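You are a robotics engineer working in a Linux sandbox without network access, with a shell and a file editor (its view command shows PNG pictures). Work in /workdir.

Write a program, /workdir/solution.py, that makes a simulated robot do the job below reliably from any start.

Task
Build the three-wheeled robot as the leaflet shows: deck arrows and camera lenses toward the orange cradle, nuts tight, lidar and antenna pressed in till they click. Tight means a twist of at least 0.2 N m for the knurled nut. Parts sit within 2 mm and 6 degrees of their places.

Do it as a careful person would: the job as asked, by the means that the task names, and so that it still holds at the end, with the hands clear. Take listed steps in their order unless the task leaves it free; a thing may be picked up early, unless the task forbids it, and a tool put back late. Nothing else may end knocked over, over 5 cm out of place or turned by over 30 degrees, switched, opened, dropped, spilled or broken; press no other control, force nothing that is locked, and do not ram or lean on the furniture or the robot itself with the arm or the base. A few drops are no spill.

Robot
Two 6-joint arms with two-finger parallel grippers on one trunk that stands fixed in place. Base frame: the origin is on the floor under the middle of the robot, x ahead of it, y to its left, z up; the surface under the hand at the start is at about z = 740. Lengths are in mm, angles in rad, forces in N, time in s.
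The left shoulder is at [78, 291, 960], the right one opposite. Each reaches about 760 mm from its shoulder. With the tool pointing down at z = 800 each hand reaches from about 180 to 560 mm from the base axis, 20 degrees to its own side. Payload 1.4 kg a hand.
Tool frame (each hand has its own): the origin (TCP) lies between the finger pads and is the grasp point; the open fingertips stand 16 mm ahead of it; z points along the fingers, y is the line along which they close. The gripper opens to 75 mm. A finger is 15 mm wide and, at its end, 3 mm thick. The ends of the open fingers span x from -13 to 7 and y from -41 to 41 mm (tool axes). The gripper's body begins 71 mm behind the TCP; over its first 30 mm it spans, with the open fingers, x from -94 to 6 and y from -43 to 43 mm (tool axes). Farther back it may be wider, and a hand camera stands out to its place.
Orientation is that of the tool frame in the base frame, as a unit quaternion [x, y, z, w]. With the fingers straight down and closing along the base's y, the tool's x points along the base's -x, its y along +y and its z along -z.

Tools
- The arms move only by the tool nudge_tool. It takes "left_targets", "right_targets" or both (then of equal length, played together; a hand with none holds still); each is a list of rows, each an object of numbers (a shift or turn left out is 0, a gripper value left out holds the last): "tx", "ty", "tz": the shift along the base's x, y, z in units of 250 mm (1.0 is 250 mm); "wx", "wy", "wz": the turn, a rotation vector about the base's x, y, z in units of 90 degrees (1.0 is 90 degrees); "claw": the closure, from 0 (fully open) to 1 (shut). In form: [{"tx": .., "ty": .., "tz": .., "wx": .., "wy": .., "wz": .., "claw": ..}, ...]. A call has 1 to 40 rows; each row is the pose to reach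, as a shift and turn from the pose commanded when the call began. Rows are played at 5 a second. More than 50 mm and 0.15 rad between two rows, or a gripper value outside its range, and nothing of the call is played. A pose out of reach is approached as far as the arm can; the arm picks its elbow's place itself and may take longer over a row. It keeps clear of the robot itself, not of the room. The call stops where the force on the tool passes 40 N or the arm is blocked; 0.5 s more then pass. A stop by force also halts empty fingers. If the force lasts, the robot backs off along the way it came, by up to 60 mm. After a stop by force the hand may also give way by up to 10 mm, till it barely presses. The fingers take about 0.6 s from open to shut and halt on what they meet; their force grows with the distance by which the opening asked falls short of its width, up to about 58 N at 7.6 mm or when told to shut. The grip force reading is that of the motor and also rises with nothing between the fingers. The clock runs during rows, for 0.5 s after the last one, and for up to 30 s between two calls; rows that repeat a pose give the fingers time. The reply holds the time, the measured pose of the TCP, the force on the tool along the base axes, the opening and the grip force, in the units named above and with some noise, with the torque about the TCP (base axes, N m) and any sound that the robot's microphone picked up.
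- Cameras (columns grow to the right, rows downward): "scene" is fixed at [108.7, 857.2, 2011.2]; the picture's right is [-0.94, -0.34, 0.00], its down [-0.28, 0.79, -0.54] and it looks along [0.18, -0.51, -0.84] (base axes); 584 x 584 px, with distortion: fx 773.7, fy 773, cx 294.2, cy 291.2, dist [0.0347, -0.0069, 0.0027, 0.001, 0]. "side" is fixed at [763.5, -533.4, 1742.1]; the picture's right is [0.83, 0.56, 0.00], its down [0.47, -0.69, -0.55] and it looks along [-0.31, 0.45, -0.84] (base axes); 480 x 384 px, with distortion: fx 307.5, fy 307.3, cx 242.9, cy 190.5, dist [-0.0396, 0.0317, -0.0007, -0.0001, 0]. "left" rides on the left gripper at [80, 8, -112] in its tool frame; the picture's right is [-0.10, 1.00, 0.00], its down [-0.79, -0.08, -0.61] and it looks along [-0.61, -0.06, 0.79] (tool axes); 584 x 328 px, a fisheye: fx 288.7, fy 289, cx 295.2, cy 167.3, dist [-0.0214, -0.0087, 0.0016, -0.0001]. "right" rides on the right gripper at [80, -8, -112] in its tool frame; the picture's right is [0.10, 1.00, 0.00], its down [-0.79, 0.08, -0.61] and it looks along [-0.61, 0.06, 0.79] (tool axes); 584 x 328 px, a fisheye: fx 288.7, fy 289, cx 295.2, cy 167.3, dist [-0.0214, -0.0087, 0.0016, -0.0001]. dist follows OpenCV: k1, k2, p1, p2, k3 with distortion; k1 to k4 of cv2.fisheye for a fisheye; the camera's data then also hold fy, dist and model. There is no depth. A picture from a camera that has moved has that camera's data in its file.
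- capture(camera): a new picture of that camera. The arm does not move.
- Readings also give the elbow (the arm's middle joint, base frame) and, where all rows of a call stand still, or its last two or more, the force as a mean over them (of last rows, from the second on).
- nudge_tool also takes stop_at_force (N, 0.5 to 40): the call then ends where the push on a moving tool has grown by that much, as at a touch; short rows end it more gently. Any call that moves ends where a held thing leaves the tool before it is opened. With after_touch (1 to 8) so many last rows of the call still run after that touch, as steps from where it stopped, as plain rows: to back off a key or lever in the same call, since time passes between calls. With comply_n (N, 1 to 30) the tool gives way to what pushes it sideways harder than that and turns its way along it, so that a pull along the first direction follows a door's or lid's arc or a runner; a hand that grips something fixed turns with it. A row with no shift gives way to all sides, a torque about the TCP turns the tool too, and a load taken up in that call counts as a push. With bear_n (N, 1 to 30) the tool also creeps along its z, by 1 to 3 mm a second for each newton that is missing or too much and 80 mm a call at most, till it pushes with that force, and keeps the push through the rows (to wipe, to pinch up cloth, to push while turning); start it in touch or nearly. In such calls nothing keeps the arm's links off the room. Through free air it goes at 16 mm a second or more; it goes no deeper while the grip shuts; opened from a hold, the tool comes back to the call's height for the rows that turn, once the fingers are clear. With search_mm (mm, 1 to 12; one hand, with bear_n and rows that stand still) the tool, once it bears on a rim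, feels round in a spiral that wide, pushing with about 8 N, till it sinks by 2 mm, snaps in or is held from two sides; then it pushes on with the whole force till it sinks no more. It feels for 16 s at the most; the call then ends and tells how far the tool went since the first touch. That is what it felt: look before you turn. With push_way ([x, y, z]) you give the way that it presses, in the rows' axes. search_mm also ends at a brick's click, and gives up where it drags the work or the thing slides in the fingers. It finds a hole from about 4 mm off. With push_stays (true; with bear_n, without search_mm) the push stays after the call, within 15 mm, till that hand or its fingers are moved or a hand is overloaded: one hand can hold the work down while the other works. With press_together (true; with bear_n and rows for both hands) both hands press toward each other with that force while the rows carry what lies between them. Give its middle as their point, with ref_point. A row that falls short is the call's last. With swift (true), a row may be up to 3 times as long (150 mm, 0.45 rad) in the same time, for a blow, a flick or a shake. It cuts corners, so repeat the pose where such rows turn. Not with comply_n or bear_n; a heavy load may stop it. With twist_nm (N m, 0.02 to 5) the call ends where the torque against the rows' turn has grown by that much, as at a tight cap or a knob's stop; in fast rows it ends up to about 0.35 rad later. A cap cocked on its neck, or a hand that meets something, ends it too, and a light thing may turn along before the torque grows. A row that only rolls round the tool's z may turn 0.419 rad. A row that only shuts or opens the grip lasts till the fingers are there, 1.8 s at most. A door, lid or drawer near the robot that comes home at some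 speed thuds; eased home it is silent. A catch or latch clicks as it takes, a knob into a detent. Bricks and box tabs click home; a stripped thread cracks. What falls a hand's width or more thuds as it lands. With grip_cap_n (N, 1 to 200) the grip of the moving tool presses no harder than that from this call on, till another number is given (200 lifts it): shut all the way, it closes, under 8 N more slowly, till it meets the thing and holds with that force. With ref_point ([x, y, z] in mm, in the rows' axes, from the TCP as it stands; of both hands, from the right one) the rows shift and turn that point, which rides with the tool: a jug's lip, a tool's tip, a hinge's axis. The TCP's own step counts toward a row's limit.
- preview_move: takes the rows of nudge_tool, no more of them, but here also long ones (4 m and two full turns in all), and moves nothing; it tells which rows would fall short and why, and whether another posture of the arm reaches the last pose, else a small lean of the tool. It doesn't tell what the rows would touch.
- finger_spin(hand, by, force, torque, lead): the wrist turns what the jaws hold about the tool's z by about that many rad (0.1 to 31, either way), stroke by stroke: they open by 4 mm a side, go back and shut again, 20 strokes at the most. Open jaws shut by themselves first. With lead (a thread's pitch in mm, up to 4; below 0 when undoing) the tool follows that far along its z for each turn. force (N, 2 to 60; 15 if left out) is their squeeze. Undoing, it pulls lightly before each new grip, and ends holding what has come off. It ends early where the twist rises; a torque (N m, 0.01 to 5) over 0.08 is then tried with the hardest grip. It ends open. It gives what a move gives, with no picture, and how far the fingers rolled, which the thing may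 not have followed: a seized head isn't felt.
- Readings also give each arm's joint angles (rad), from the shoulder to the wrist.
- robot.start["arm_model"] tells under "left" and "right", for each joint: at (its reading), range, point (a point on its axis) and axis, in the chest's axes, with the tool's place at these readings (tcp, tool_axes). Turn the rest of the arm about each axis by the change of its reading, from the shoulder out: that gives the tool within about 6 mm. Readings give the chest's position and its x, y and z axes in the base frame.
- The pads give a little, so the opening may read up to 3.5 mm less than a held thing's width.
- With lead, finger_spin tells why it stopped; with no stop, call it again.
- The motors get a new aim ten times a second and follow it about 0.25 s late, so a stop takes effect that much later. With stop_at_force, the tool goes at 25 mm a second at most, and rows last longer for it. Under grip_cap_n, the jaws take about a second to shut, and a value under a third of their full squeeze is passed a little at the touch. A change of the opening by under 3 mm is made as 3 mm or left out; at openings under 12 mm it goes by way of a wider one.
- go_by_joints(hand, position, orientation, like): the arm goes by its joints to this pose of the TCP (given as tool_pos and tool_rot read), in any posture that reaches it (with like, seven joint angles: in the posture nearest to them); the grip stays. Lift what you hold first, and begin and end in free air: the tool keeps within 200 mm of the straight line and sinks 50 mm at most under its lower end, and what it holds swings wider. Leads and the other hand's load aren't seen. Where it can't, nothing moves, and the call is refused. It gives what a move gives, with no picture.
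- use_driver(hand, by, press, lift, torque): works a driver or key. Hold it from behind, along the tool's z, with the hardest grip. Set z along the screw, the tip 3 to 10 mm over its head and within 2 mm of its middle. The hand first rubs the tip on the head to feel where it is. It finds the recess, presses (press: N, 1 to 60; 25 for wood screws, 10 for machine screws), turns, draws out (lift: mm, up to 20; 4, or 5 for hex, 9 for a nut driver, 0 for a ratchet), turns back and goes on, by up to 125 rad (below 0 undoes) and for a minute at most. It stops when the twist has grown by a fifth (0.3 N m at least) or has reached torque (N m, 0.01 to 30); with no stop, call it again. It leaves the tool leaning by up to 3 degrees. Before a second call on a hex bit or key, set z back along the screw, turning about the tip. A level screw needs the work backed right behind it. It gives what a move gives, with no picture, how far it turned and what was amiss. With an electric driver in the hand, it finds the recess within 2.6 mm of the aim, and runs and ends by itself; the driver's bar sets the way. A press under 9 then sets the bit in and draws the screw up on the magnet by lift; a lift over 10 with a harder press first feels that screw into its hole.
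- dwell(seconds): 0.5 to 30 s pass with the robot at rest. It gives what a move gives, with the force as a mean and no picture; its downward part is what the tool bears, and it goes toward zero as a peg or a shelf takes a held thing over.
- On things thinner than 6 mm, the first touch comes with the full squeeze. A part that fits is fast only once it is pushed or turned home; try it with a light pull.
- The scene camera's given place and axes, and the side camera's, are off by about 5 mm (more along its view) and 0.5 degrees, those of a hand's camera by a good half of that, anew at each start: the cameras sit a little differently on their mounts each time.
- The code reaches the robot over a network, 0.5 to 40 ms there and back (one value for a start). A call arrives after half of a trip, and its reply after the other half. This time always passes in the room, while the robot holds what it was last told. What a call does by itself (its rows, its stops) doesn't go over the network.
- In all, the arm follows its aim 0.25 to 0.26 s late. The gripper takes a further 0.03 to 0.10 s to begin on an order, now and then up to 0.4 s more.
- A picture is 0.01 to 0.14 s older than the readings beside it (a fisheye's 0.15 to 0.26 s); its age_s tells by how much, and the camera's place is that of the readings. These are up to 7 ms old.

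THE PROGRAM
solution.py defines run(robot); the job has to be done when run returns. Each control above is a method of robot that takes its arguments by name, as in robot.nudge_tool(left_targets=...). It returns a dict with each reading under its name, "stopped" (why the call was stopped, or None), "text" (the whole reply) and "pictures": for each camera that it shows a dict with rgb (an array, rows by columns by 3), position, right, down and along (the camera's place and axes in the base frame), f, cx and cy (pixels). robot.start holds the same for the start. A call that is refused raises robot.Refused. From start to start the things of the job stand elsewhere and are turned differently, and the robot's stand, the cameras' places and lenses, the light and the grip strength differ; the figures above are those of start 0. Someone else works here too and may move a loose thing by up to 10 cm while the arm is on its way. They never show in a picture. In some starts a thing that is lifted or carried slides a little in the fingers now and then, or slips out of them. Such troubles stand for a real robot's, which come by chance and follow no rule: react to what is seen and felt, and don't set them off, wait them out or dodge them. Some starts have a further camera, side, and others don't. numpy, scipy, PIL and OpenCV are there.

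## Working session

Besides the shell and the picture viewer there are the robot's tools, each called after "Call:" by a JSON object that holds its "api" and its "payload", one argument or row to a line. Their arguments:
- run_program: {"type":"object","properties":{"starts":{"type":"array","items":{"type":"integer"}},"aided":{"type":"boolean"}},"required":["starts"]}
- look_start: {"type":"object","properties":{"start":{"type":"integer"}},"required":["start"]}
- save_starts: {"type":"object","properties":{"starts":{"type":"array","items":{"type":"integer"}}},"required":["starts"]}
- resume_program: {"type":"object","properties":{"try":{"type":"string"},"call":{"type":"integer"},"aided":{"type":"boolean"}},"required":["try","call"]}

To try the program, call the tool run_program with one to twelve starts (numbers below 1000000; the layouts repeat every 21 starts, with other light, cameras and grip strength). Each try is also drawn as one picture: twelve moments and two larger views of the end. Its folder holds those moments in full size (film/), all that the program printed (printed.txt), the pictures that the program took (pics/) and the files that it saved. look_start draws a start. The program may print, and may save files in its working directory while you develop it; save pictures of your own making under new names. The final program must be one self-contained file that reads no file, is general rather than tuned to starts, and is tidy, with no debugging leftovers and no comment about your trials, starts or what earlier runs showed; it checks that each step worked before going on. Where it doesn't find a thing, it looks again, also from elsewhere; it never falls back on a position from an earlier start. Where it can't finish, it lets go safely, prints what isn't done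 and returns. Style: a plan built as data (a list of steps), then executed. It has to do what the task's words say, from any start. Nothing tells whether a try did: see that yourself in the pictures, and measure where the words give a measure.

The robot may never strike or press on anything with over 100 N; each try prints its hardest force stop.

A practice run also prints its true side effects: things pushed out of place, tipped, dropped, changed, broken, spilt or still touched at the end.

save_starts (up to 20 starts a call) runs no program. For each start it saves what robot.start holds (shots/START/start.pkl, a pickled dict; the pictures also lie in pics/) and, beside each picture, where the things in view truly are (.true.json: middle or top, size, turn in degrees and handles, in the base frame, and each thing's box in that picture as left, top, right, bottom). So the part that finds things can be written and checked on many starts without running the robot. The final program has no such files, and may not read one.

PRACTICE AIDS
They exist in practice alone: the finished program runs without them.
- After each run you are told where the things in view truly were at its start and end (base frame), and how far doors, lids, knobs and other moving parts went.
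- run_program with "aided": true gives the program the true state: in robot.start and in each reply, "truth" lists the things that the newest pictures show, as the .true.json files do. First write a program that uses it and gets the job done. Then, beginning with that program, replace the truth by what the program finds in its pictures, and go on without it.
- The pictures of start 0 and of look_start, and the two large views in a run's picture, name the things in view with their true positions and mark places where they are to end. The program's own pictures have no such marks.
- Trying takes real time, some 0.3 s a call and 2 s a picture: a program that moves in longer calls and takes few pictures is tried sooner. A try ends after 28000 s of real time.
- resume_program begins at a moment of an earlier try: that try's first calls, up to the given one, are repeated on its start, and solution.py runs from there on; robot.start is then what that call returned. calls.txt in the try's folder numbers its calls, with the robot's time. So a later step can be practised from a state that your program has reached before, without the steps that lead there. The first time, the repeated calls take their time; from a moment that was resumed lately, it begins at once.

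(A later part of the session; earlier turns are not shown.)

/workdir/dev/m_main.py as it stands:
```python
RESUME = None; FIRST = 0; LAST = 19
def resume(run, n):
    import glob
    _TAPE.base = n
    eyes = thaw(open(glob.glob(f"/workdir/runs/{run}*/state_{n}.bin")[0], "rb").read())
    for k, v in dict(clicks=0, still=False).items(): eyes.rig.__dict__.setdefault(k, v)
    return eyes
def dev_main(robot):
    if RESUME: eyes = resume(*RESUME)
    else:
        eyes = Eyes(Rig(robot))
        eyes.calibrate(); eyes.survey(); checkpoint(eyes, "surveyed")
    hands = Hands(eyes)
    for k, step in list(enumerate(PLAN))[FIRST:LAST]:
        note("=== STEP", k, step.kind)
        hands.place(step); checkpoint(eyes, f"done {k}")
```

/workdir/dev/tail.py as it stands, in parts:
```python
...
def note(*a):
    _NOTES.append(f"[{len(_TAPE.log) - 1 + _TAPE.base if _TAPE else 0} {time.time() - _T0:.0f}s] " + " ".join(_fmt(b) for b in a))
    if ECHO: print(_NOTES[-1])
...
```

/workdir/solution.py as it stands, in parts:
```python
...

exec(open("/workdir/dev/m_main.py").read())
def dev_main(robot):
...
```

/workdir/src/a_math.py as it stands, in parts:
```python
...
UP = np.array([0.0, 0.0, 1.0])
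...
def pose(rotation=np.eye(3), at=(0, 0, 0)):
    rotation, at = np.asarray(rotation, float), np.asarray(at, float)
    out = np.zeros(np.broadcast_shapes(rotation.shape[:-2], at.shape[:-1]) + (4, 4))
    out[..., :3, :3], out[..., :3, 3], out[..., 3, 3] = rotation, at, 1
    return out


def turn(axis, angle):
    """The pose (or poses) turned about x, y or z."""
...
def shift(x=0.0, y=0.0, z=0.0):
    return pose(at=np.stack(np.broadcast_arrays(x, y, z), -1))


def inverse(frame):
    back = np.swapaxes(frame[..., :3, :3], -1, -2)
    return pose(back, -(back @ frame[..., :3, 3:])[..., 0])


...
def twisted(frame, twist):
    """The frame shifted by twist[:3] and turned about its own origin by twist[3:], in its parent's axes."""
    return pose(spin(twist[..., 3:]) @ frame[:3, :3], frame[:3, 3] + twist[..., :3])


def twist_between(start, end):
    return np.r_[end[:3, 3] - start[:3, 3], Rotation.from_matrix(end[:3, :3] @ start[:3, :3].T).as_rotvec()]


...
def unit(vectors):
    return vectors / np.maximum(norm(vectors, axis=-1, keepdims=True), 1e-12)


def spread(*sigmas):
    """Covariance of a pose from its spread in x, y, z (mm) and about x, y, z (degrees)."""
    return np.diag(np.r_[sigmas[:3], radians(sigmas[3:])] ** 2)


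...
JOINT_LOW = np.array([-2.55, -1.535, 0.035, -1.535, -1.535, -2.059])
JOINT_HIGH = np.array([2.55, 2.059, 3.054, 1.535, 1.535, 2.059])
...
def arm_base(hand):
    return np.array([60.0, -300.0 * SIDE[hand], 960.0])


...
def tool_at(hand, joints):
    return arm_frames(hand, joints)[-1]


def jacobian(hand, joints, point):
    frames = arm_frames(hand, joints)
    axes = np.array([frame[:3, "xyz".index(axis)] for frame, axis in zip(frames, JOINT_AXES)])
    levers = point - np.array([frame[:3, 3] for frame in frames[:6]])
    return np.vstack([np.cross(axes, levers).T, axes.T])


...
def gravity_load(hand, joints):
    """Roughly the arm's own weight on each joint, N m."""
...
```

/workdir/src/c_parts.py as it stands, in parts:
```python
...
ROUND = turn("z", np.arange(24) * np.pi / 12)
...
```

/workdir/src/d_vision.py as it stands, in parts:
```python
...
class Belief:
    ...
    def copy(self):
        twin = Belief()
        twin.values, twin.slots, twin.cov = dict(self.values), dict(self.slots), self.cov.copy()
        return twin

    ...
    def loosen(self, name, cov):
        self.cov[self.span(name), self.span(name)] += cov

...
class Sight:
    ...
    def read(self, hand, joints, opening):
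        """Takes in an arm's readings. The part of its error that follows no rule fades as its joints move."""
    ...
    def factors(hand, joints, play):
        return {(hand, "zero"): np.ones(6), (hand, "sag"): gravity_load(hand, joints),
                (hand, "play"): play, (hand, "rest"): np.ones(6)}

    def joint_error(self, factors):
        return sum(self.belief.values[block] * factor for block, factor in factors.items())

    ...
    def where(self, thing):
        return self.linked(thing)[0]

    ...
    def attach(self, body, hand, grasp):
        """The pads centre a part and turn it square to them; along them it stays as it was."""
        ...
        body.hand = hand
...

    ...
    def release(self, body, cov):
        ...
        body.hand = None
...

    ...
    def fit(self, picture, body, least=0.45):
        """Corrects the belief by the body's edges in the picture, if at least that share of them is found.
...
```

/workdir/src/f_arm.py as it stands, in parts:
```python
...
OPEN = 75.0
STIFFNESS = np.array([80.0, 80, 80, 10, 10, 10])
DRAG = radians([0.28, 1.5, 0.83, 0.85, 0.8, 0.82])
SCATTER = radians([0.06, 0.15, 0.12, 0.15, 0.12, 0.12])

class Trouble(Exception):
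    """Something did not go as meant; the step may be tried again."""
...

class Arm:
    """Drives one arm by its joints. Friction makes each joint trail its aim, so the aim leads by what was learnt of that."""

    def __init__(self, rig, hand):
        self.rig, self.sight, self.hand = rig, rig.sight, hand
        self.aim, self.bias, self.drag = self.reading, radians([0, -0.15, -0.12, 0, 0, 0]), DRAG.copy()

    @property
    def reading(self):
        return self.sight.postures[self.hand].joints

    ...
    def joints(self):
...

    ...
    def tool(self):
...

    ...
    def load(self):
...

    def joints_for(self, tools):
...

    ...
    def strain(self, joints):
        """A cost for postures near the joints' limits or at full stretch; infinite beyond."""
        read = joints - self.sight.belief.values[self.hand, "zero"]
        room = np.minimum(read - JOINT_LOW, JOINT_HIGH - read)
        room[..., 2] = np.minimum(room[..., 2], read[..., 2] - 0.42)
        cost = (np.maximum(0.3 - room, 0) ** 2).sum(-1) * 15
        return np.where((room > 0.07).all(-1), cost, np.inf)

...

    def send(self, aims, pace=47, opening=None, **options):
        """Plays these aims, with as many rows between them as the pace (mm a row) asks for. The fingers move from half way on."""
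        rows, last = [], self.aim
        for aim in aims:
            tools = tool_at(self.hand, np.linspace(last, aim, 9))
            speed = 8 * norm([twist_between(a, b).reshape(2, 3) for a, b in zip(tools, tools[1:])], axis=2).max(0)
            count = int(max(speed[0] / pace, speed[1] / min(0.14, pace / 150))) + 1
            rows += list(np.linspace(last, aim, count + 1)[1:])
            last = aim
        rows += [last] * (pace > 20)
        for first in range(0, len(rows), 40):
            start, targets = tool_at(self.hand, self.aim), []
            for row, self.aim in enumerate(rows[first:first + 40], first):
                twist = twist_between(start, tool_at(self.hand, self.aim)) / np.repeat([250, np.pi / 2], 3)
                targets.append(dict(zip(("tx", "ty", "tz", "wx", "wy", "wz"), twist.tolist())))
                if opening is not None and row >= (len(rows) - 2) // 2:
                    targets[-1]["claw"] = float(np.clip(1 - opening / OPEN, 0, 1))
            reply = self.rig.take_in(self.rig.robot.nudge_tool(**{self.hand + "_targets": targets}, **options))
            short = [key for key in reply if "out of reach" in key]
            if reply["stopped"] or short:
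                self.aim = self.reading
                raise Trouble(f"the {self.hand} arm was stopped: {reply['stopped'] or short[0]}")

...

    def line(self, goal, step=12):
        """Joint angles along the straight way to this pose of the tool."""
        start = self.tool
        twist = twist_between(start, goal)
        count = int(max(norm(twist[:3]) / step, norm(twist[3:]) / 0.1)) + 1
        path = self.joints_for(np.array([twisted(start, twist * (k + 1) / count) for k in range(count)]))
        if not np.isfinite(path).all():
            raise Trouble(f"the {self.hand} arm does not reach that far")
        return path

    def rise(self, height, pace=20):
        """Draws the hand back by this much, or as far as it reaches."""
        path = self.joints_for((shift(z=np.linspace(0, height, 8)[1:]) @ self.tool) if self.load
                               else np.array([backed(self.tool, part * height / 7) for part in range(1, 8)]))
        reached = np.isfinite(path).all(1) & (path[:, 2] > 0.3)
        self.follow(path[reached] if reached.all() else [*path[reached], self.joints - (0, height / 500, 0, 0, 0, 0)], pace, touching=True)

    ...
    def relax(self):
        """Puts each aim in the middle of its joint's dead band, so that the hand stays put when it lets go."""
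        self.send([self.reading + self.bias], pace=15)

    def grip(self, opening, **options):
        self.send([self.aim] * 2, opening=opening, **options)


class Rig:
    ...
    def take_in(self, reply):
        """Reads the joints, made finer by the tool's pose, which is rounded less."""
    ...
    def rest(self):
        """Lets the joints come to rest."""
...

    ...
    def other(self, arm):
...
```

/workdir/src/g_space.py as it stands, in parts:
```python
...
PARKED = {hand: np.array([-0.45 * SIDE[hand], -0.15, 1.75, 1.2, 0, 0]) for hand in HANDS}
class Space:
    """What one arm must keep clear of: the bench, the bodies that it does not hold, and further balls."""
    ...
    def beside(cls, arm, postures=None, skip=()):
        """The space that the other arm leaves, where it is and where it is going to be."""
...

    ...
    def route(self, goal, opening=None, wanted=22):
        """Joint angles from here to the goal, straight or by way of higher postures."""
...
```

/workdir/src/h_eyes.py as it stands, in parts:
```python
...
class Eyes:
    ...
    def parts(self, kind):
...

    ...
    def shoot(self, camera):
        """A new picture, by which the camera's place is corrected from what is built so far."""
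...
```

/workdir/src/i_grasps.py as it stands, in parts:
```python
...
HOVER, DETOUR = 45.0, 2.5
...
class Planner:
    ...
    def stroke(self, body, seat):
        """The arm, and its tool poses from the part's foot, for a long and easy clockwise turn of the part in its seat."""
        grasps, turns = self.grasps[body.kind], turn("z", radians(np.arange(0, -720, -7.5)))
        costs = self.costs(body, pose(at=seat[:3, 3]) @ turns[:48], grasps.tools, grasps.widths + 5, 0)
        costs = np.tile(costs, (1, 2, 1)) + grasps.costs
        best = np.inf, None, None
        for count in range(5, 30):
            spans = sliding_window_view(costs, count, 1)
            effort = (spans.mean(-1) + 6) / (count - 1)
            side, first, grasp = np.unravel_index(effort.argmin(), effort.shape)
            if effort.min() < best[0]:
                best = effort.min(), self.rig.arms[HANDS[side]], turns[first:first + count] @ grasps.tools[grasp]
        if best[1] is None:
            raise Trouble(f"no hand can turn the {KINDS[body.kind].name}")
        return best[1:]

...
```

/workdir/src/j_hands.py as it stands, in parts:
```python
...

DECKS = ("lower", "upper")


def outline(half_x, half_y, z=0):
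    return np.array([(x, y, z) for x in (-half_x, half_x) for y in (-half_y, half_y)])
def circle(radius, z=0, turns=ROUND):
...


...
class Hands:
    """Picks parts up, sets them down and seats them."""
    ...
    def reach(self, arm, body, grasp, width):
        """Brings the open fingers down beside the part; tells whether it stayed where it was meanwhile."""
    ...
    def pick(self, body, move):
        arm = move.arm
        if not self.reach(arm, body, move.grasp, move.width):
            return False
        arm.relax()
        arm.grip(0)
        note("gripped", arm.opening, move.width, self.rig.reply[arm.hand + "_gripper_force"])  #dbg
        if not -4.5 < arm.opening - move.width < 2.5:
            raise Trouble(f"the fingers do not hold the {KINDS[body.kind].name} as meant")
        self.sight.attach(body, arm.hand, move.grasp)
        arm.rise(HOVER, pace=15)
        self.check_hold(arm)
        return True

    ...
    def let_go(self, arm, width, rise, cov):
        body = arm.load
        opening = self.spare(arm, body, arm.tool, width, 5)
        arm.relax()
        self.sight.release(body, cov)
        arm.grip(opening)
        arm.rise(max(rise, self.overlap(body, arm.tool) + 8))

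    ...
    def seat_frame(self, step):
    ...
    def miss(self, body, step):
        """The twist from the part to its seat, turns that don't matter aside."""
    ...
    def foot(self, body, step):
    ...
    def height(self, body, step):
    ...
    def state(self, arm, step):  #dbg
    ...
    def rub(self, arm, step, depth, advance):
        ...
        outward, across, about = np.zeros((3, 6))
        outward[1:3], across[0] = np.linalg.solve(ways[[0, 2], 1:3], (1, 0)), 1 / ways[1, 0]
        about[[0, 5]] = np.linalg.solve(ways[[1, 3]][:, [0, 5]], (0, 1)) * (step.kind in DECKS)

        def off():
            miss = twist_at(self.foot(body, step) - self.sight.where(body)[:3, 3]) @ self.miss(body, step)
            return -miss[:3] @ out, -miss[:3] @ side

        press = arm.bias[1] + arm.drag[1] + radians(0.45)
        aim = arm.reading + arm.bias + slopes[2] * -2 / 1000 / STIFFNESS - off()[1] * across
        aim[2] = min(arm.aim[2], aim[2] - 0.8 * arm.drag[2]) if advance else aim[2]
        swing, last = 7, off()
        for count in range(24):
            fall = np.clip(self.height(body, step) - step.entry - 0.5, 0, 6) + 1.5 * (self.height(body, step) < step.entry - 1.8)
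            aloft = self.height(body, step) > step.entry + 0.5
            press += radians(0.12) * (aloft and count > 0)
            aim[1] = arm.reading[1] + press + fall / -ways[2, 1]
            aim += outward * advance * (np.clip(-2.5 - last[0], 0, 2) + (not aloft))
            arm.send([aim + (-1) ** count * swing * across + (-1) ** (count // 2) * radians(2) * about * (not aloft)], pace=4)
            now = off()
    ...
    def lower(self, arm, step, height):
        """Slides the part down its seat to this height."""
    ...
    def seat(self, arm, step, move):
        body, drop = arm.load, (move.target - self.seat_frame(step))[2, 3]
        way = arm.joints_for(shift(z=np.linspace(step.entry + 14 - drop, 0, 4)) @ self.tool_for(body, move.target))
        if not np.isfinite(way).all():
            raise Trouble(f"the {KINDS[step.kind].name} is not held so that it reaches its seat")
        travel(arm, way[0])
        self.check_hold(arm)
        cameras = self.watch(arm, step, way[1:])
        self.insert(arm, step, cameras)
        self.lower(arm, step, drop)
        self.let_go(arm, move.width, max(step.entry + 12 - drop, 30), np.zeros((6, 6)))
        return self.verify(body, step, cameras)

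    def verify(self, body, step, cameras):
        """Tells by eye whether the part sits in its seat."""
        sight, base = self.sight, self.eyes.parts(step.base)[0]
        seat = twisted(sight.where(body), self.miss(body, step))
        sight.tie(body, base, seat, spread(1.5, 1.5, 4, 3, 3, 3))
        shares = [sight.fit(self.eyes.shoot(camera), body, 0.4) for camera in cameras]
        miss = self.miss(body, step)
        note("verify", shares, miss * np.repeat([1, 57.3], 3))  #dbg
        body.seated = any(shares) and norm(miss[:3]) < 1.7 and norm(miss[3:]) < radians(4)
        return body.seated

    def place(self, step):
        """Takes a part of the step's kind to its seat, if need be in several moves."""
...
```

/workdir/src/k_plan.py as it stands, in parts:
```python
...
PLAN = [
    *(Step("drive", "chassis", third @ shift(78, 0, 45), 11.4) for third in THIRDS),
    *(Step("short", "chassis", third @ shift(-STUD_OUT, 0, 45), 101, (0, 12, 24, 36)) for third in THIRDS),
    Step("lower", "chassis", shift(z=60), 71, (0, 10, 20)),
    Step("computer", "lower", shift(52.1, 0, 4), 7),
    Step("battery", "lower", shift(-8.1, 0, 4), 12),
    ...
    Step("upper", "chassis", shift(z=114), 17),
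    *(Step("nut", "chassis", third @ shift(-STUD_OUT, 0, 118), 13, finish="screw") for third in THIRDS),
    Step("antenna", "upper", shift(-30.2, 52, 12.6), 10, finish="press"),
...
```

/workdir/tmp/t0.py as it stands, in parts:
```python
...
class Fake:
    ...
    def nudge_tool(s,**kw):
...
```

```bash
cd /workdir; cat > tmp/fr3.py <<'E'
import pickle,numpy as np,collections,cv2,glob
np.set_printoptions(precision=2,suppress=True,linewidth=200)
D=[e for f in glob.glob('/workdir/tmp/follow_*.pkl') for e in pickle.load(open(f,'rb'))]
print(collections.Counter((e['by'],e['by2'],e['pace'],e['touching']) for e in D))
D=[e for e in D if e['by'] not in('lower','verify','insert','set_down') and e['by2'] not in ('let_go',)]
im=np.full((900,1350,3),255,np.uint8)
for j in range(6):
    ox,oy=j%3*450,j//3*450; X=np.array([e['G'][j] if 0<j<5 else e['q'][j] for e in D]); lo,hi=X.min()-1e-3,X.max()+1e-3
    for v in range(-3,4): cv2.line(im,(ox,oy+225-v*70),(ox+440,oy+225-v*70),(200,200,200))
    cv2.putText(im,f'j{j} {lo:.1f}..{hi:.1f}',(ox+5,oy+30),0,.6,(0,0,0))
    for e,x in zip(D,X):
        if e['ways'][j] and e['moved'][j]*e['ways'][j]>np.radians(.15):
            c=(0,0,255) if e['pace']<=10 else (0,160,0) if e['pace']<=20 else (255,0,0)
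            cv2.circle(im,(int(ox+10+420*(x-lo)/(hi-lo)),int(oy+225-70*np.degrees(e['lag'][j]))),3,c,-1 if e['hand']=='right' else 1)
cv2.imwrite('/workdir/tmp/a.png',im)
for name,sel in(('slow',lambda e:e['pace']<=20),('fast',lambda e:e['pace']>20)):
  for j in range(6):
    E=[e for e in D if sel(e) and e['ways'][j] and e['moved'][j]*e['ways'][j]>np.radians(.15)]
    y=np.degrees([e['lag'][j] for e in E]); w=np.array([e['ways'][j] for e in E]); G=np.array([e['G'][j] for e in E])
    A=np.c_[G,w,w*abs(G)]; W=np.ones(len(y))
    for _ in range(10): p=np.linalg.solve(A.T*W@A+np.diag([1e-2,0,3 if j==2 else 1e-2]),A.T*W@y); W=1/(1+((y-A@p)/.3)**2)
    print(name,j,len(E),p,'mad',(1.48*np.median(abs(y-A@p))).round(2),'sd',np.std(y-A@p).round(2))
E
python tmp/fr3.py
```

```text
Counter({('verify', 'seat', 47, True): 25, ('travel', 'look', 47, False): 23, ('travel', 'pick', 47, False): 22, ('settle', 'pick', 10, True): 20, ('travel', 'seat', 47, False): 19, ('approach', 'insert', 10, False): 17, ('approach', 'insert', 6, False): 17, ('watch', 'seat', 47, False): 16, ('lower', 'seat', 8, True): 16, ('pick', 'place', 20, False): 15, ('pick', 'place', 10, True): 15, ('rise', 'pick', 15, True): 15, ('rise', 'let_go', 20, True): 14, ('settle', 'pick', 10, False): 11, ('travel', 'sweep', 47, False): 4, ('settle', 'approach', 10, False): 3, ('seat', 'place', 47, True): 3, ('travel', 'reach', 47, False): 3, ('settle', 'reach', 10, True): 3, ('pick', 'place', 15, True): 2, ('let_go', 'seat', 20, True): 2, ('reach', 'pick', 20, False): 2, ('reach', 'pick', 10, True): 2, ('verify', 'seat', 47, False): 2, ('insert', 'seat', 8, True): 1, ('approach', 'seat', 10, False): 1, ('approach', 'seat', 6, False): 1, ('seat', 'place', 6, True): 1, ('reach', 'verify', 20, False): 1, ('reach', 'verify',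 10, True): 1})
slow 0 66 [0.  0.4 0. ] mad 0.17 sd 0.16
slow 1 90 [-0.03  0.29  0.15] mad 0.3 sd 0.3
slow 2 104 [-0.06  0.17  0.19] mad 0.36 sd 0.48
slow 3 109 [-0.27  0.78  0.59] mad 0.41 sd 0.47
slow 4 72 [-0.86  0.78  1.3 ] mad 0.2 sd 0.23
slow 5 79 [ 0.01  0.75 -0.  ] mad 0.25 sd 0.21
fast 0 86 [0.  0.2 0. ] mad 0.25 sd 0.26
fast 1 73 [-0.05  0.    0.15] mad 0.25 sd 0.42
fast 2 76 [-0.06  0.61  0.07] mad 0.32 sd 0.51
fast 3 76 [-0.35  0.71  0.6 ] mad 0.29 sd 0.52
fast 4 82 [-1.51  0.78  0.9 ] mad 0.27 sd 0.57
fast 5 78 [ 0.53  0.81 -0.69] mad 0.31 sd 1.46
```

View /workdir/tmp/a.png

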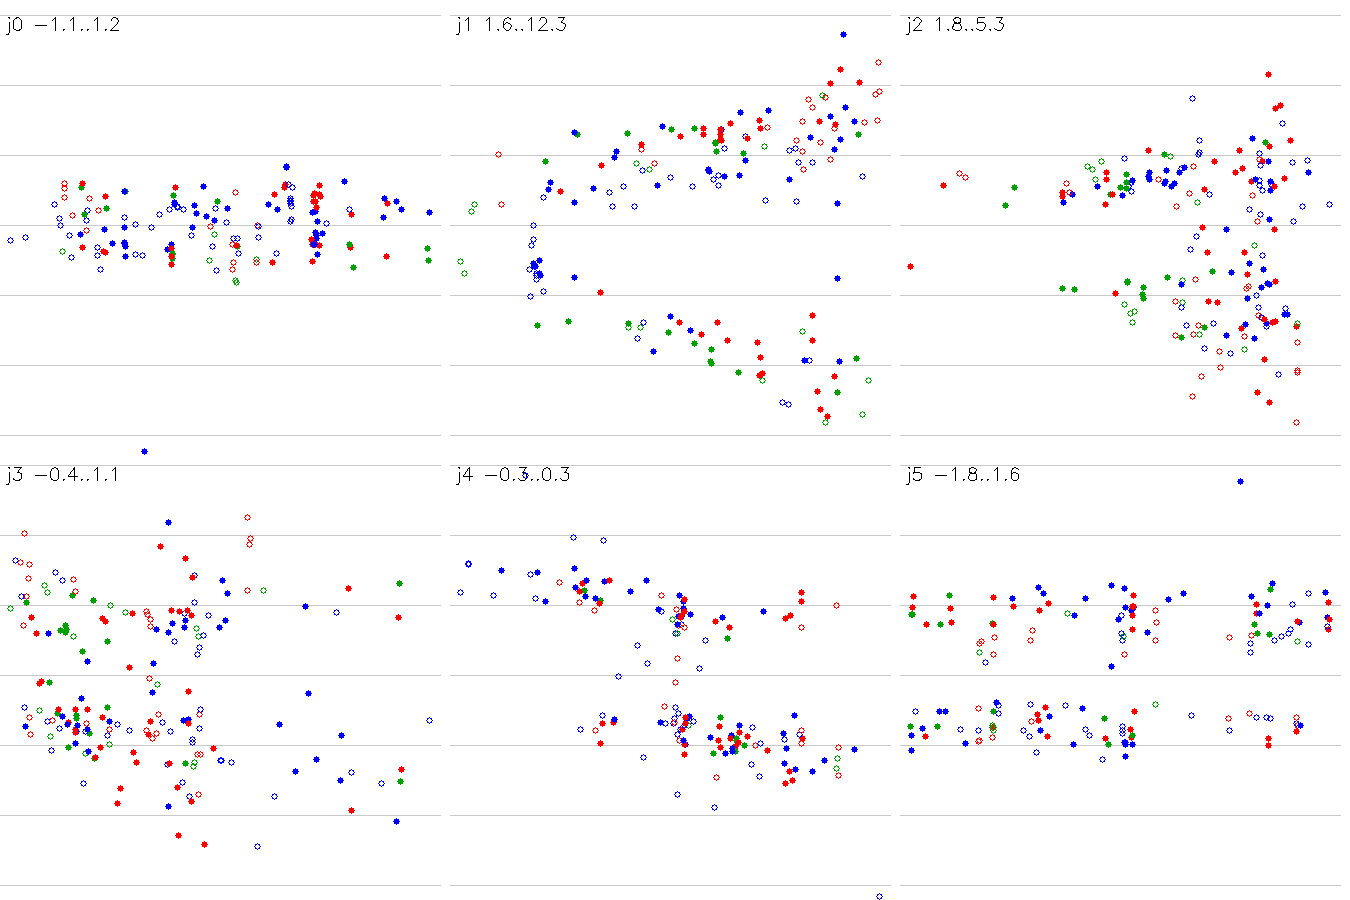

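```bash
cd /workdir; cat > tmp/fr4.py <<'E'
exec(open('/workdir/dev/dv.py').read())
D=[e for f in sorted(glob.glob('/workdir/tmp/follow_*.pkl')) for e in pickle.load(open(f,'rb'))]
D=[e for e in D if e['by'] not in('lower','verify','insert','set_down') and e['by2'] not in ('let_go',) and e['pace']<=20 and e['by']!='settle' and (e['moved']*e['ways'])[1:4].min()>radians(.15)]
B=np.array([0,-.03,-.06,-.27,-.86,0]); F=np.array([.4,.29,.17,.78,.78,.75]); K=np.array([0,.15,.19,.59,1.3,0])
R=[]
for e in sorted(D,key=lambda e:e['q'][2]):
    res=np.degrees(e['lag'])-B*e['G']-e['ways']*(F+K*abs(e['G'])); res*=abs(e['ways'])
    T=tool_at(e['hand'],e['q']); J=jacobian(e['hand'],e['q'],T[:3,3]); out=unit((T[:3,3]-arm_base(e['hand']))*(1,1,0)); c=-J[:3]@radians(res)
    R.append([c@out,c[2],e['err'][:3]@out,e['err'][2]])
    if e['q'][2]<1.4 or len(R)%4==0: print(e['run'],e['n'],e['hand'][0],e['by'][:5],e['load'],'q2',np.degrees(e['q'][2]).round(),'w',e['ways'][1:4].astype(int),'want',np.degrees(e['want'][1:4]).round(1),'res',res[1:4].round(1),'new r,z',np.round(R[-1][:2],1),'old',np.round(R[-1][2:],1))
print(np.sqrt(np.mean(np.square(R),0)))
E
OMP_NUM_THREADS=1 python tmp/fr4.py | sed 's/  */ /g'
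```

```text
18 196 r rise short q2 39.0 w [-1 -1 1] want [-3.1 -4.2 7.3] res [ 0.5 -0.2 -0. ] new r,z [0.3 3.1] old [-4.9 -7.6]
18 185 r pick None q2 42.0 w [ 1 -1 -1] want [ 2.3 -0.9 -0.2] res [-0.4 0.6 0.8] new r,z [ 4.4 -1.4] old [5.3 1.2]
22 89 r reach None q2 42.0 w [-1 1 -1] want [-2.3 7.1 -5.1] res [-0.1 0.4 -0.3] new r,z [0.1 0.9] old [-0.7 -2.8]
20 78 r seat nut q2 42.0 w [ 1 -1 1] want [ 5.7 -9.4 6.9] res [ 0.6 -1. 1. ] new r,z [1.1 0.4] old [1.3 4.2]
21 62 r appro nut q2 44.0 w [ 1 -1 1] want [ 3.7 -8.9 5.5] res [-0.2 0. 0.1] new r,z [ 0.1 -1.5] old [0.4 2.1]
18 190 r pick None q2 45.0 w [ 1 1 -1] want [ 2.5 1.7 -3.8] res [ 0.3 -0.8 0.8] new r,z [ 0.5 -0.4] old [0.1 4. ]
15 92 l appro drive q2 45.0 w [ 1 -1 1] want [ 1.6 -2.8 1.8] res [ 0.1 -1.4 1.3] new r,z [-0.6 -4.8] old [-1.2 -1.8]
16 95 l appro drive q2 45.0 w [ 1 -1 1] want [ 1.9 -2.5 0.9] res [ 0.6 -0.7 0.3] new r,z [-0.5 2.2] old [-0.9 4.5]
18 358 l rise battery q2 46.0 w [-1 -1 1] want [-2.7 -5.1 7.8] res [-0.3 -0.4 0.1] new r,z [-2.5 -4.7] old [-11.5 -22.1]
15 88 l appro drive q2 47.0 w [ 1 -1 1] want [ 6.3 -8. 6.6] res [-0.3 -0.2 1. ] new r,z [ 2.3 -2.7] old [2.8 0.3]
22 62 r appro nut q2 47.0 w [ 1 -1 1] want [ 4.8 -10.9 7.6] res [ 0.4 -1.2 0.8] new r,z [-0.6 -1.7] old [-1.5 3.3]
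16 91 l appro drive q2 48.0 w [ 1 -1 1] want [ 6.7 -9.4 7.8] res [ 0.1 -0.6 0.9] new r,z [ 1.2 -1.2] old [1.7 3.2]
21 58 r appro nut q2 51.0 w [-1 1 -1] want [-3.1 8.1 -5.9] res [-0.5 1.3 -1.3] new r,z [-0.8 1.8] old [-2. -9.3]
22 92 r reach None q2 51.0 w [-1 1 -1] want [-1.6 9. -7.9] res [ 0.1 -0.3 0.3] new r,z [ 0.3 -0.1] old [-0.5 -1.9]
20 63 r appro nut q2 52.0 w [ 1 -1 1] want [ 1.5 -4.6 2.7] res [-0.1 -0. 0.1] new r,z [ 0.3 -0.8] old [0.3 6.6]
16 130 l appro drive q2 53.0 w [ 1 -1 1] want [ 1.4 -3.6 1.7] res [-0.2 -0.9 0.5] new r,z [-3.1 -6.1] old [-2.2 -1.2]
15 98 l let_g None q2 55.0 w [-1 -1 1] want [-2.6 -1.9 4.5] res [0.2 0. 0.3] new r,z [1.8 2.7] old [ -2.9 -14.7]
16 127 l appro drive q2 56.0 w [ 1 -1 1] want [ 2.4 -3.3 3.7] res [-0.7 -0.2 0.3] new r,z [-1.7 -6.6] old [-2. -4.7]
20 59 r appro nut q2 56.0 w [-1 1 -1] want [ -9. 17.5 -13.3] res [-0.2 0.3 -0.7] new r,z [-1.5 -0.2] old [-1.4 -7.8]
22 58 r appro nut q2 56.0 w [-1 1 -1] want [ -6.8 14.6 -10.7] res [-0.4 0.9 -0.8] new r,z [-0.2 0.4] old [-1.9 -9.9]
18 401 r appro long q2 57.0 w [-1 1 -1] want [-14.5 29.4 -21.9] res [ 0.5 0.9 -1.4] new r,z [-1.7 8.1] old [-0.2 -3. ]
18 405 r appro long q2 58.0 w [-1 1 -1] want [-0.4 0.3 -1.1] res [ 0.9 -0.1 0. ] new r,z [0.2 6.9] old [ 0.7 -2.1]
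15 62 l appro drive q2 60.0 w [ 1 -1 1] want [ 2.1 -3.5 2. ] res [-0.4 -0.3 0.5] new r,z [-0.7 -4.7] old [ 1. -0.2]
18 296 l appro lower q2 60.0 w [ 1 -1 1] want [ 0.9 -1.8 0.9] res [-0.5 0.1 -0.1] new r,z [-0.7 -3.7] old [-1.8 3.4]
16 121 l rise drive q2 60.0 w [-1 -1 1] want [-3.7 -3.5 7.2] res [-0.6 0.4 -0.2] new r,z [-0.2 -2.6] old [ -5.7 -18.5]
16 109 l pick None q2 62.0 w [ 1 1 -1] want [ 0.2 1. -1. ] res [ 0.3 -0.4 0.4] new r,z [0.4 0.5] old [3.6 1.6]
18 332 l appro computer q2 63.0 w [ 1 -1 1] want [ 2.3 -3.1 1.3] res [ 0.2 -0.8 0.4] new r,z [-1.5 -1.4] old [0.2 1.9]
15 58 l appro drive q2 64.0 w [ 1 -1 1] want [ 5.6 -8.3 7.5] res [ 0.1 -1.2 0.9] new r,z [-2.3 -4.4] old [-0.9 0.1]
16 115 l pick None q2 65.0 w [ 1 1 -1] want [ 3. 2.9 -6. ] res [ 0.2 -0.4 0.3] new r,z [-0.4 -0. ] old [-1.8 -2.3]
18 328 l appro computer q2 66.0 w [ 1 -1 1] want [ 3.2 -3.1 3.5] res [-0. -0.5 0.3] new r,z [-1.8 -2.5] old [-0.1 1.8]
15 68 l let_g None q2 68.0 w [-1 -1 1] want [-2.1 -3.2 5.3] res [ 0.6 -0.3 0.3] new r,z [0.7 3. ] old [-2.3 -4.2]
18 369 l appro battery q2 70.0 w [ 1 -1 1] want [ 1.1 -2.6 0.1] res [-0.7 0.5 -0.9] new r,z [-2.7 -4.1] old [-2.4 -2.1]
18 365 l appro battery q2 73.0 w [ 1 -1 1] want [ 2.2 -4.7 4.1] res [-0.3 -0.3 0.1] new r,z [-1.6 -3.7] old [-4.9 -4.7]
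18 435 r appro long q2 76.0 w [-1 1 -1] want [ -7.4 16.3 -14.2] res [-0.2 0.3 -1.1] new r,z [-3. -0.8] old [-3.5 -3.7]
18 507 r appro upper q2 77.0 w [ 1 -1 1] want [ 0.8 -1.6 0.6] res [-0. -0.6 0.1] new r,z [-2.2 -2.9] old [-1.3 1.2]
18 503 r appro upper q2 78.0 w [-1 1 -1] want [-0.5 1.7 -1.1] res [-0.2 0.1 -0.3] new r,z [-0.9 -1.3] old [ 0.2 -1.9]
18 227 r appro short q2 80.0 w [ 1 -1 1] want [ 1.1 -1.3 0.4] res [ 0.1 -0.2 0.1] new r,z [-0.4 -0.6] old [-3. 1.2]
18 203 r appro short q2 80.0 w [-1 1 -1] want [ -6.9 13. -13.2] res [ 0.1 -0. -0.8] new r,z [-3.1 -0.5] old [-2.1 -2.9]
18 284 l rise lower q2 87.0 w [-1 -1 1] want [-4.5 -3.4 7.9] res [-0.3 0.1 -0.4] new r,z [-1.7 -1.4] old [-5. -9.]
18 496 r rise upper q2 95.0 w [-1 -1 1] want [-5. -3.3 8.2] res [-0.3 -0.4 0.2] new r,z [-2.3 -3.4] old [-1.9 -4.7]
18 492 r pick None q2 98.0 w [ 1 1 -1] want [ 2.3 1.4 -3.5] res [-0.1 0.4 -0.4] new r,z [0.8 0.7] old [1.5 2.1]
22 51 r rise nut q2 104.0 w [-1 -1 1] want [-5.8 -2.8 8.5] res [-0.2 0.1 -0.3] new r,z [-0.9 -1. ] old [-5.4 -7. ]
22 45 r reach None q2 106.0 w [ 1 1 -1] want [ 3.4 1. -4.1] res [-0.1 -0.1 0.2] new r,z [ 0.1 -0.9] old [-0.1 1.4]
18 464 r rise long q2 108.0 w [-1 -1 1] want [-5.9 -3.1 9. ] res [-0. 0.4 -0.4] new r,z [1.3 1.3] old [1.1 0.7]
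18 422 r pick None q2 119.0 w [ 1 1 -1] want [ 4.9 2.6 -7.9] res [ 0.1 -0.2 0.4] new r,z [ 0.5 -0. ] old [-0.9 -1. ]
18 394 r rise long q2 124.0 w [-1 -1 1] want [-7.1 -3.4 10.6] res [-0.1 0.3 -0.6] new r,z [-0.7 0.6] old [-1.5 -1.2]
18 318 l pick None q2 127.0 w [ 1 1 -1] want [ 2.8 1.1 -3.5] res [-0.2 0. 0. ] new r,z [-0.5 -0.8] old [0.2 0. ]
18 247 r pick None q2 151.0 w [ 1 1 -1] want [ 6.8 1.6 -8.3] res [-0.3 0.1 0.2] new r,z [ 0.4 -1.1] old [-0.6 -1.3]
15 81 l pick drive q2 163.0 w [-1 -1 1] want [-16.7 -4.6 21.3] res [-0.1 -0.2 -0.2] new r,z [-2.1 -1.3] old [-0.4 1.3]
15 78 l pick None q2 167.0 w [ 1 1 -1] want [ 12.5 3.3 -16.6] res [-0.3 0.3 -0.1] new r,z [ 0.4 -0.1] old [-0. -0.3]
[1.28 2.33 2.47 4.79]
```

```bash
cd /workdir; cp -r src tmp/src_ctx6a; python - <<'E'
p='src/f_arm.py'; s=open(p).read()
s=s.replace('''DRAG = radians([0.28, 1.5, 0.83, 0.85, 0.8, 0.82])
''','''# How far the joints trail their aims: against their motion, then for each N m of load against their motion and at rest.
DRAG, LOADED_DRAG, DROOP = radians([(0.36, 0.29, 0.2, 0.78, 0.78, 0.78), (0, 0.14, 0.18, 0.55, 1.1, 0), (0, -0.03, -0.05, -0.27, -0.86, 0)])
''')
s=s.replace('''class Arm:
    """Drives one arm by its joints. Friction makes each joint trail its aim, so the aim leads by what was learnt of that."""
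''','''class Friction:
    """Learns how far an arm's joints trail their aims: a factor on each one's drag and droop, and the weight in the hand."""

    def __init__(self, hand):
        self.hand, self.factors, self.cov = hand, np.r_[np.ones(12), 0], np.diag(np.repeat([0.15, 0.5, 0], [6, 6, 1]) ** 2)

    def terms(self, joints, ways):
        load, lift = gravity_load(self.hand, joints), jacobian(self.hand, joints, tool_at(self.hand, joints)[:3, 3])[2]
        return np.c_[np.diag(ways * (DRAG + LOADED_DRAG * abs(load))), np.diag(DROOP * load), lift / 1000 / STIFFNESS]

    def lag(self, joints, ways=0):
        return self.terms(joints, ways) @ self.factors

    def weigh(self, weight):
        self.factors[-1], self.cov[-1], self.cov[:, -1] = weight, 0, 0
        self.cov[-1, -1] = (0.5 * weight) ** 2

    def learn(self, joints, ways, lag):
        """Takes in the lags after a slow move. Folding or stretching the arm hardly moves the tool, and is followed loosely."""
        moved, folding = ways != 0, radians([0, 0.35, -0.8, 0.65, 0, 0])
        terms, noise = self.terms(joints, ways)[moved], (np.diag(1.7 * SCATTER) ** 2 + np.outer(folding, folding))[moved][:, moved]
        surprise = np.clip(lag[moved] - terms @ self.factors, -0.025, 0.025)
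        gain = self.cov @ terms.T @ np.linalg.inv(terms @ self.cov @ terms.T + noise)
        self.factors += gain @ surprise
        self.cov += np.diag(np.repeat([0.015, 0.05, 0], [6, 6, 1]) ** 2) - gain @ terms @ self.cov


class Arm:
    """Drives one arm by its joints. Friction makes each joint trail its aim, so the aim leads by what was learnt of that."""
''')
s=s.replace('''        self.aim, self.bias, self.drag = self.reading, radians([0, -0.15, -0.12, 0, 0, 0]), DRAG.copy()
''','''        self.aim, self.friction = self.reading, Friction(hand)
''')
s=s.replace('''        room = np.minimum(read - JOINT_LOW, JOINT_HIGH - read)
''','''        room = np.minimum(np.minimum(read, joints) - JOINT_LOW, JOINT_HIGH - np.maximum(read, joints))
''')
a=s.index("    def send("); b=s.index("    def line(")
s=s[:a]+'''    def play(self, rows, openings, **options):
        """Plays rows of aims, and the openings that are given by row."""
        for first in range(0, len(rows), 40):
            start, targets = tool_at(self.hand, self.aim), []
            for row, self.aim in enumerate(rows[first:first + 40], first):
                twist = twist_between(start, tool_at(self.hand, self.aim)) / np.repeat([250, np.pi / 2], 3)
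                targets.append(dict(zip(("tx", "ty", "tz", "wx", "wy", "wz"), twist.tolist())))
                if openings.get(row) is not None:
                    targets[-1]["claw"] = float(np.clip(1 - openings[row] / OPEN, 0, 1))
            reply = self.rig.take_in(self.rig.robot.nudge_tool(**{self.hand + "_targets": targets}, **options))
            short = [key for key in reply if "out of reach" in key]
            if reply["stopped"] or short:
                self.aim = self.reading
                raise Trouble(f"the {self.hand} arm was stopped: {reply['stopped'] or short[0]}")

    def send(self, aims, pace=47, opening=None):
        """Plays these aims, with as many rows between them as the pace (mm a row) asks for. The fingers move from half way on."""
        rows, last = [], self.aim
        for aim in aims:
            tools = tool_at(self.hand, np.linspace(last, aim, 9))
            speed = 8 * norm([twist_between(a, b).reshape(2, 3) for a, b in zip(tools, tools[1:])], axis=2).max(0)
            count = int(max(speed[0] / pace, speed[1] / min(0.14, pace / 150))) + 1
            rows += list(np.linspace(last, aim, count + 1)[1:])
            last = aim
        rows += [last] * (pace > 20)
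        self.play(rows, {max(len(rows) - 2, 0) // 2: opening})

    def lead(self, path):
        """Aims that take the true joints along the path, and the way that each joint goes last."""
        play = self.sight.postures[self.hand].factors[self.hand, "play"]
        last, lag, ways, aims = self.joints, self.aim - self.reading, np.zeros(6), []
        for goal in path:
            moving = abs(goal - last) > 2e-4
            ways, play = (np.where(moving, np.sign(goal - last), old) for old in (ways, play))
            wanted = np.where(moving, self.friction.lag(goal, ways), lag)
            if not aims:
                turning = np.where(moving, self.friction.lag(last, ways), lag) - lag
                aims += [self.aim + 0.85 * turning] * bool((abs(turning) > 0.007).any())
            aims.append(goal - self.sight.joint_error(self.sight.factors(self.hand, goal, play)) + wanted)
            last, lag = goal, wanted
        return aims, ways

    def follow(self, path, pace=47, touching=False, opening=None):
        """Moves the true joints along the path; slowly in free air, this also teaches how much they trail."""
        before, (aims, ways) = self.reading, self.lead(path)
        self.send(aims + aims[-1:], pace, opening)
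        if pace <= 20 and not touching:
            self.friction.learn(self.joints, ways * ((self.reading - before) * ways > 0.002), self.aim - self.reading)

    def swing(self, path, opening):
        """Sets the fingers, then goes along the path at one posture a row."""
        aims = self.lead(path)[0]
        self.play([self.aim, *aims, aims[-1]], {0: opening}, swift=True)

'''+s[b:]
s=s.replace("self.send([self.reading + self.bias], pace=15)","self.send([self.reading + self.friction.lag(self.joints)], pace=15)")
s=s.replace('''    def grip(self, opening, **options):
        self.send([self.aim] * 2, opening=opening, **options)''','''    def grip(self, opening):
        self.play([self.aim] * 2, {0: opening})''')
s=s.replace("self.joints - (0, height / 500, 0, 0, 0, 0)], pace, touching=True)","self.joints - (0, height / 500, 0, 0, 0, 0)], pace)")
open(p,'w').write(s)

p='src/j_hands.py'; s=open(p).read()
s=s.replace('''        press = arm.bias[1] + arm.drag[1] + radians(0.45)
        aim = arm.reading + arm.bias + slopes[2] * -2 / 1000 / STIFFNESS - off()[1] * across
        aim[2] = min(arm.aim[2], aim[2] - 0.8 * arm.drag[2]) if advance else aim[2]
''','''        press = arm.friction.lag(arm.joints, 1)[1] + radians(0.45)
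        aim = arm.reading + arm.friction.lag(arm.joints, np.array([0, 0, -0.8 * bool(advance), 0, 0, 0]))
        aim += slopes[2] * -2 / 1000 / STIFFNESS - off()[1] * across
''')
s=s.replace('''        self.sight.attach(body, arm.hand, move.grasp)
''','''        self.sight.attach(body, arm.hand, move.grasp)
        arm.friction.weigh(WEIGHTS.get(body.kind, 0.2))
''')
s=s.replace('''        self.sight.release(body, cov)
''','''        self.sight.release(body, cov)
        arm.friction.weigh(0)
''')
s=s.replace('''DECKS = ("lower", "upper")
''','''DECKS = ("lower", "upper")
WEIGHTS = {"drive": 1.4, "battery": 1.2, "lower": 0.9, "upper": 0.8, "lidar": 0.8, "computer": 0.5, "stereo": 0.5, "nut": 0.4}
NUT_WIDTH, TIGHT = 26.2, 0.3
''')
s=s.replace('''        self.lower(arm, step, drop)
        self.let_go(arm, move.width, max(step.entry + 12 - drop, 30), np.zeros((6, 6)))
        return self.verify(body, step, cameras)
''','''        if step.finish == "press":
            self.press(arm, step)
        elif step.finish == "rest":
            self.lower(arm, step, drop)
        self.let_go(arm, move.width, max(step.entry + 12 - drop, 30), np.zeros((6, 6)))
        if step.finish == "screw":
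            self.verify(body, step, cameras, drop)
            self.screw(body, step)
            cameras = cameras[:1]
        return self.verify(body, step, cameras)

    def press(self, arm, step):
        """Pushes the part straight down, harder and harder, till it clicks."""
        body, clicks = arm.load, self.rig.clicks
        push = -arm.jacobian(self.foot(body, step))[2] / 1000 / STIFFNESS
        start = arm.reading + arm.friction.lag(arm.joints, np.sign(push) * (abs(push) > 2e-4))
        for force in (4, 10, 16, 22, 28, 33):
            arm.send([start + push * force] * 2, pace=12)
            note("press", force, self.state(arm, step), self.height(body, step), "F", self.rig.reply[arm.hand + "_force"], self.rig.reply[arm.hand + "_ft_torque"], self.rig.clicks - clicks)  #dbg
            if self.rig.clicks > clicks:
                break
        arm.send([start], pace=20)
        return self.rig.clicks > clicks

    def screw(self, body, step):
        """Turns the nut down stroke by stroke. The pads squeeze it so lightly that they slip once it is tight."""
        arm, tools = self.planner.stroke(body, self.seat_frame(step))
        other, middle, body.seated = self.rig.other(arm), len(tools) // 2, True
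        other.follow(Space.beside(other).route(PARKED[other.hand]))

        def path(lift=0):
            return arm.joints_for(pose(at=self.sight.where(body)[:3, 3] + lift * UP) @ tools)

        self.reach(arm, body, inverse(self.sight.where(body)) @ arm.tool_at(path()[middle]), NUT_WIDTH)
        opening, squeeze, twists = arm.opening, 2.0, []
        arm.swing(path()[middle - 1::-1], opening)
        for count in range(20):
            arm.swing(path(-1)[1:], NUT_WIDTH - squeeze)
            twists.append(self.rig.reply[arm.hand + "_ft_torque"][2])
            note("turned", count, len(tools), "M", self.rig.reply[arm.hand + "_ft_torque"], "F", self.rig.reply[arm.hand + "_force"], arm.opening, self.rig.reply[arm.hand + "_gripper_force"], "lag", np.degrees(arm.aim - arm.reading), "off", twist_between(arm.tool_at(path()[-1]), arm.tool)[:3] @ arm.tool[:3, :3])  #dbg
            if twists[-1] > TIGHT + 0.1:
                break
            arm.swing(path()[-2::-1], opening)
            note("back", "lag", np.degrees(arm.aim - arm.reading), "off", twist_between(arm.tool_at(path()[0]), arm.tool)[:3] @ arm.tool[:3, :3])  #dbg
            if count % 3 == 2:
                self.sight.belief.loosen(body, spread(0.01, 0.01, 1, 0.01, 0.01, 0.01))
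                self.sight.fit(self.eyes.shoot(arm.hand), body, 0.4)
                note("height", self.height(body, step))  #dbg
                if self.height(body, step) < -1: break  #dbg
        arm.swing(path()[-2:middle - 1:-1], opening)
        arm.rise(HOVER)
''')
s=s.replace('''    def verify(self, body, step, cameras):
        """Tells by eye whether the part sits in its seat."""
        sight, base = self.sight, self.eyes.parts(step.base)[0]
        seat = twisted(sight.where(body), self.miss(body, step))
''','''    def verify(self, body, step, cameras, height=0):
        """Tells by eye whether the part sits in its seat, or this far up on it."""
        sight, base = self.sight, self.eyes.parts(step.base)[0]
        seat = shift(z=height) @ twisted(sight.where(body), self.miss(body, step))
''')
s=s.replace('''        miss = self.miss(body, step)
        note("verify"''','''        miss = self.miss(body, step) + np.r_[height * UP, 0, 0, 0]
        note("verify"''')
open(p,'w').write(s)

p='src/i_grasps.py'; s=open(p).read()
s=s.replace('''turn("z", radians(np.arange(0, -720, -7.5)))
        costs = self.costs(body, pose(at=seat[:3, 3]) @ turns[:48], grasps.tools, grasps.widths + 5, 0)''','''np.concatenate([ROUND[::-1]] * 2)
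        costs = self.costs(body, pose(at=seat[:3, 3]) @ ROUND[::-1], grasps.tools, grasps.widths + 5, 8)''')
s=s.replace("for count in range(5, 30):","for count in range(3, 16):")
open(p,'w').write(s)
p='src/k_plan.py'; s=open(p).read()
s=s.replace('13, finish="screw")','13, (6.7,), "screw")')
open(p,'w').write(s)

p='dev/m_main.py'; s=open(p).read()
s=s.replace("    return eyes\n","    for h, arm in eyes.rig.arms.items(): arm.__dict__.setdefault('friction', Friction(h))\n    return eyes\n")
open(p,'w').write(s)
E
cat > dev/m_x2.py <<'E'
exec(open("/workdir/dev/m_main.py").read())
def dev_main(robot):
    eyes = resume("013", 41); hands = Hands(eyes)
    hands.place(PLAN[13])
    note([a.friction.factors for a in eyes.rig.arms.values()])
E
OMP_NUM_THREADS=1 python - <<'E'
s=open('/workdir/tmp/n1.py').read().replace("7.5*","15*"); open('/workdir/tmp/n1.py','w').write(s)
E
OMP_NUM_THREADS=1 python tmp/n1.py; python dev/build.py dev/m_x2.py
```

```text
0 (425, -20) right 150 lean 30 tip 5.2 | left 210 lean 0 tip 7.2 | right 210 lean 0 tip 7.2 0.7s
1 (525, 30) left 90 lean 45 tip 2.5 | left 165 lean 38 tip 7.9 | right 150 lean 38 tip 7.9 0.4s
2 (525, -20) right 90 lean 45 tip 2.5 | left 150 lean 38 tip 7.9 | right 150 lean 38 tip 7.9 0.4s
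3 (475, 30) left 120 lean 38 tip 2.6 | left 210 lean 0 tip 7.2 | right 165 lean 38 tip 7.9 0.5s
4 (475, -70) right 135 lean 38 tip 2.6 | right 150 lean 8 tip 6.4 | right 210 lean 0 tip 7.2 0.5s
7 (525, -120) right 120 lean 45 tip 2.5 | right 150 lean 38 tip 7.9 | right 210 lean 0 tip 7.2 0.4s
9 (575, 30) left 45 lean 45 tip 2.5 | left 135 lean 38 tip 7.9 | right 120 lean 38 tip 7.9 0.3s
10 (525, 80) left 105 lean 45 tip 2.5 | left 165 lean 38 tip 7.9 | left 150 lean 38 tip 7.9 0.4s
12 (375, 30) left 210 lean 8 tip 4.5 | left 210 lean 0 tip 7.2 | right 210 lean 0 tip 7.2 0.8s
17 (425, 80) left 210 lean 8 tip 4.5 | left 210 lean 0 tip 7.2 | left 210 lean 0 tip 7.2 0.7s
built 2294 lines
```

Call:
{"api": "resume_program", "payload": {
  "try": "013_start14",
  "call": 41,
  "aided": true
}}

```text
start 14: the program ran to its end; ended at 250 s after 81 calls; force stops 0; side effects: ov nut2 is still touched; picture: runs/023_start14/film.png
truly, at the start (base frame, mm): drive unit middle [234.0, 364.0, 761.0], turned 76.0 degrees; drive unit middle [471.0, 480.0, 761.0], turned 135.0 degrees; drive unit middle [291.0, 170.0, 771.0], turned 180.0 degrees; short spacer middle [285.0, -45.0, 755.0], turned 93.0 degrees; short spacer middle [311.0, 111.0, 755.0], turned -38.0 degrees; short spacer middle [242.0, -422.0, 761.0], turned 21.0 degrees; long spacer middle [352.0, -408.0, 765.0], turned -141.0 degrees; long spacer middle [352.0, -506.0, 765.0], turned -76.0 degrees; long spacer middle [359.0, -247.0, 765.0], turned -102.0 degrees; lower deck middle [470.0, 215.0, 760.0], turned -90.0 degrees; upper deck middle [470.0, -255.0, 761.0], turned -90.0 degrees; robot battery middle [606.0, 350.0, 755.0], turned 71.0 degrees; robot computer middle [348.0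, 308.0, 751.0], turned 92.0 degrees; stereo camera middle [292.0, -389.0, 754.0], turned -100.0 degrees; knurled nut middle [575.0, -485.0, 748.0], turned 81.0 degrees; knurled nut middle [435.0, -371.0, 748.0], turned 6.0 degrees
truly, at the end (base frame, mm): drive unit middle [234.0, 364.0, 761.0], turned 76.0 degrees; drive unit middle [471.0, 480.0, 761.0], turned 135.0 degrees; drive unit middle [291.0, 170.0, 771.0], turned 180.0 degrees; short spacer middle [285.0, -45.0, 755.0], turned 93.0 degrees; short spacer middle [311.0, 111.0, 755.0], turned -38.0 degrees; short spacer middle [242.0, -422.0, 761.0], turned 21.0 degrees; long spacer middle [352.0, -408.0, 765.0], turned -141.0 degrees; long spacer middle [352.0, -506.0, 765.0], turned -76.0 degrees; long spacer middle [359.0, -247.0, 765.0], turned -102.0 degrees; lower deck middle [470.0, 215.0, 760.0], turned -90.0 degrees; upper deck middle [470.0, -255.0, 761.0], turned -90.0 degrees; robot battery middle [606.0, 350.0, 755.0], turned 71.0 degrees; robot computer middle [348.0, 308.0, 751.0], turned 92.0 degrees; stereo camera middle [292.0, -389.0, 754.0], turned -100.0 degrees; knurled nut middle [575.0, -485.0, 748.0], turned 81.0 degrees; knurled nut middle [491.0, -19.0, 867.0], turned -52.0 degrees
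^^^^^^^^^^^^^^^^^^^^
  File "solution.py", line 1290, in play
    raise Trouble(f"the {self.hand} arm was stopped: {reply['stopped'] or short[0]}")
<run_path>.Trouble: the right arm was stopped: stopped in row 13 (right hand): the held thing left the tool; the commanded pose is now the measured one

calls 81 pics 14 real 144s in calls 139s
```

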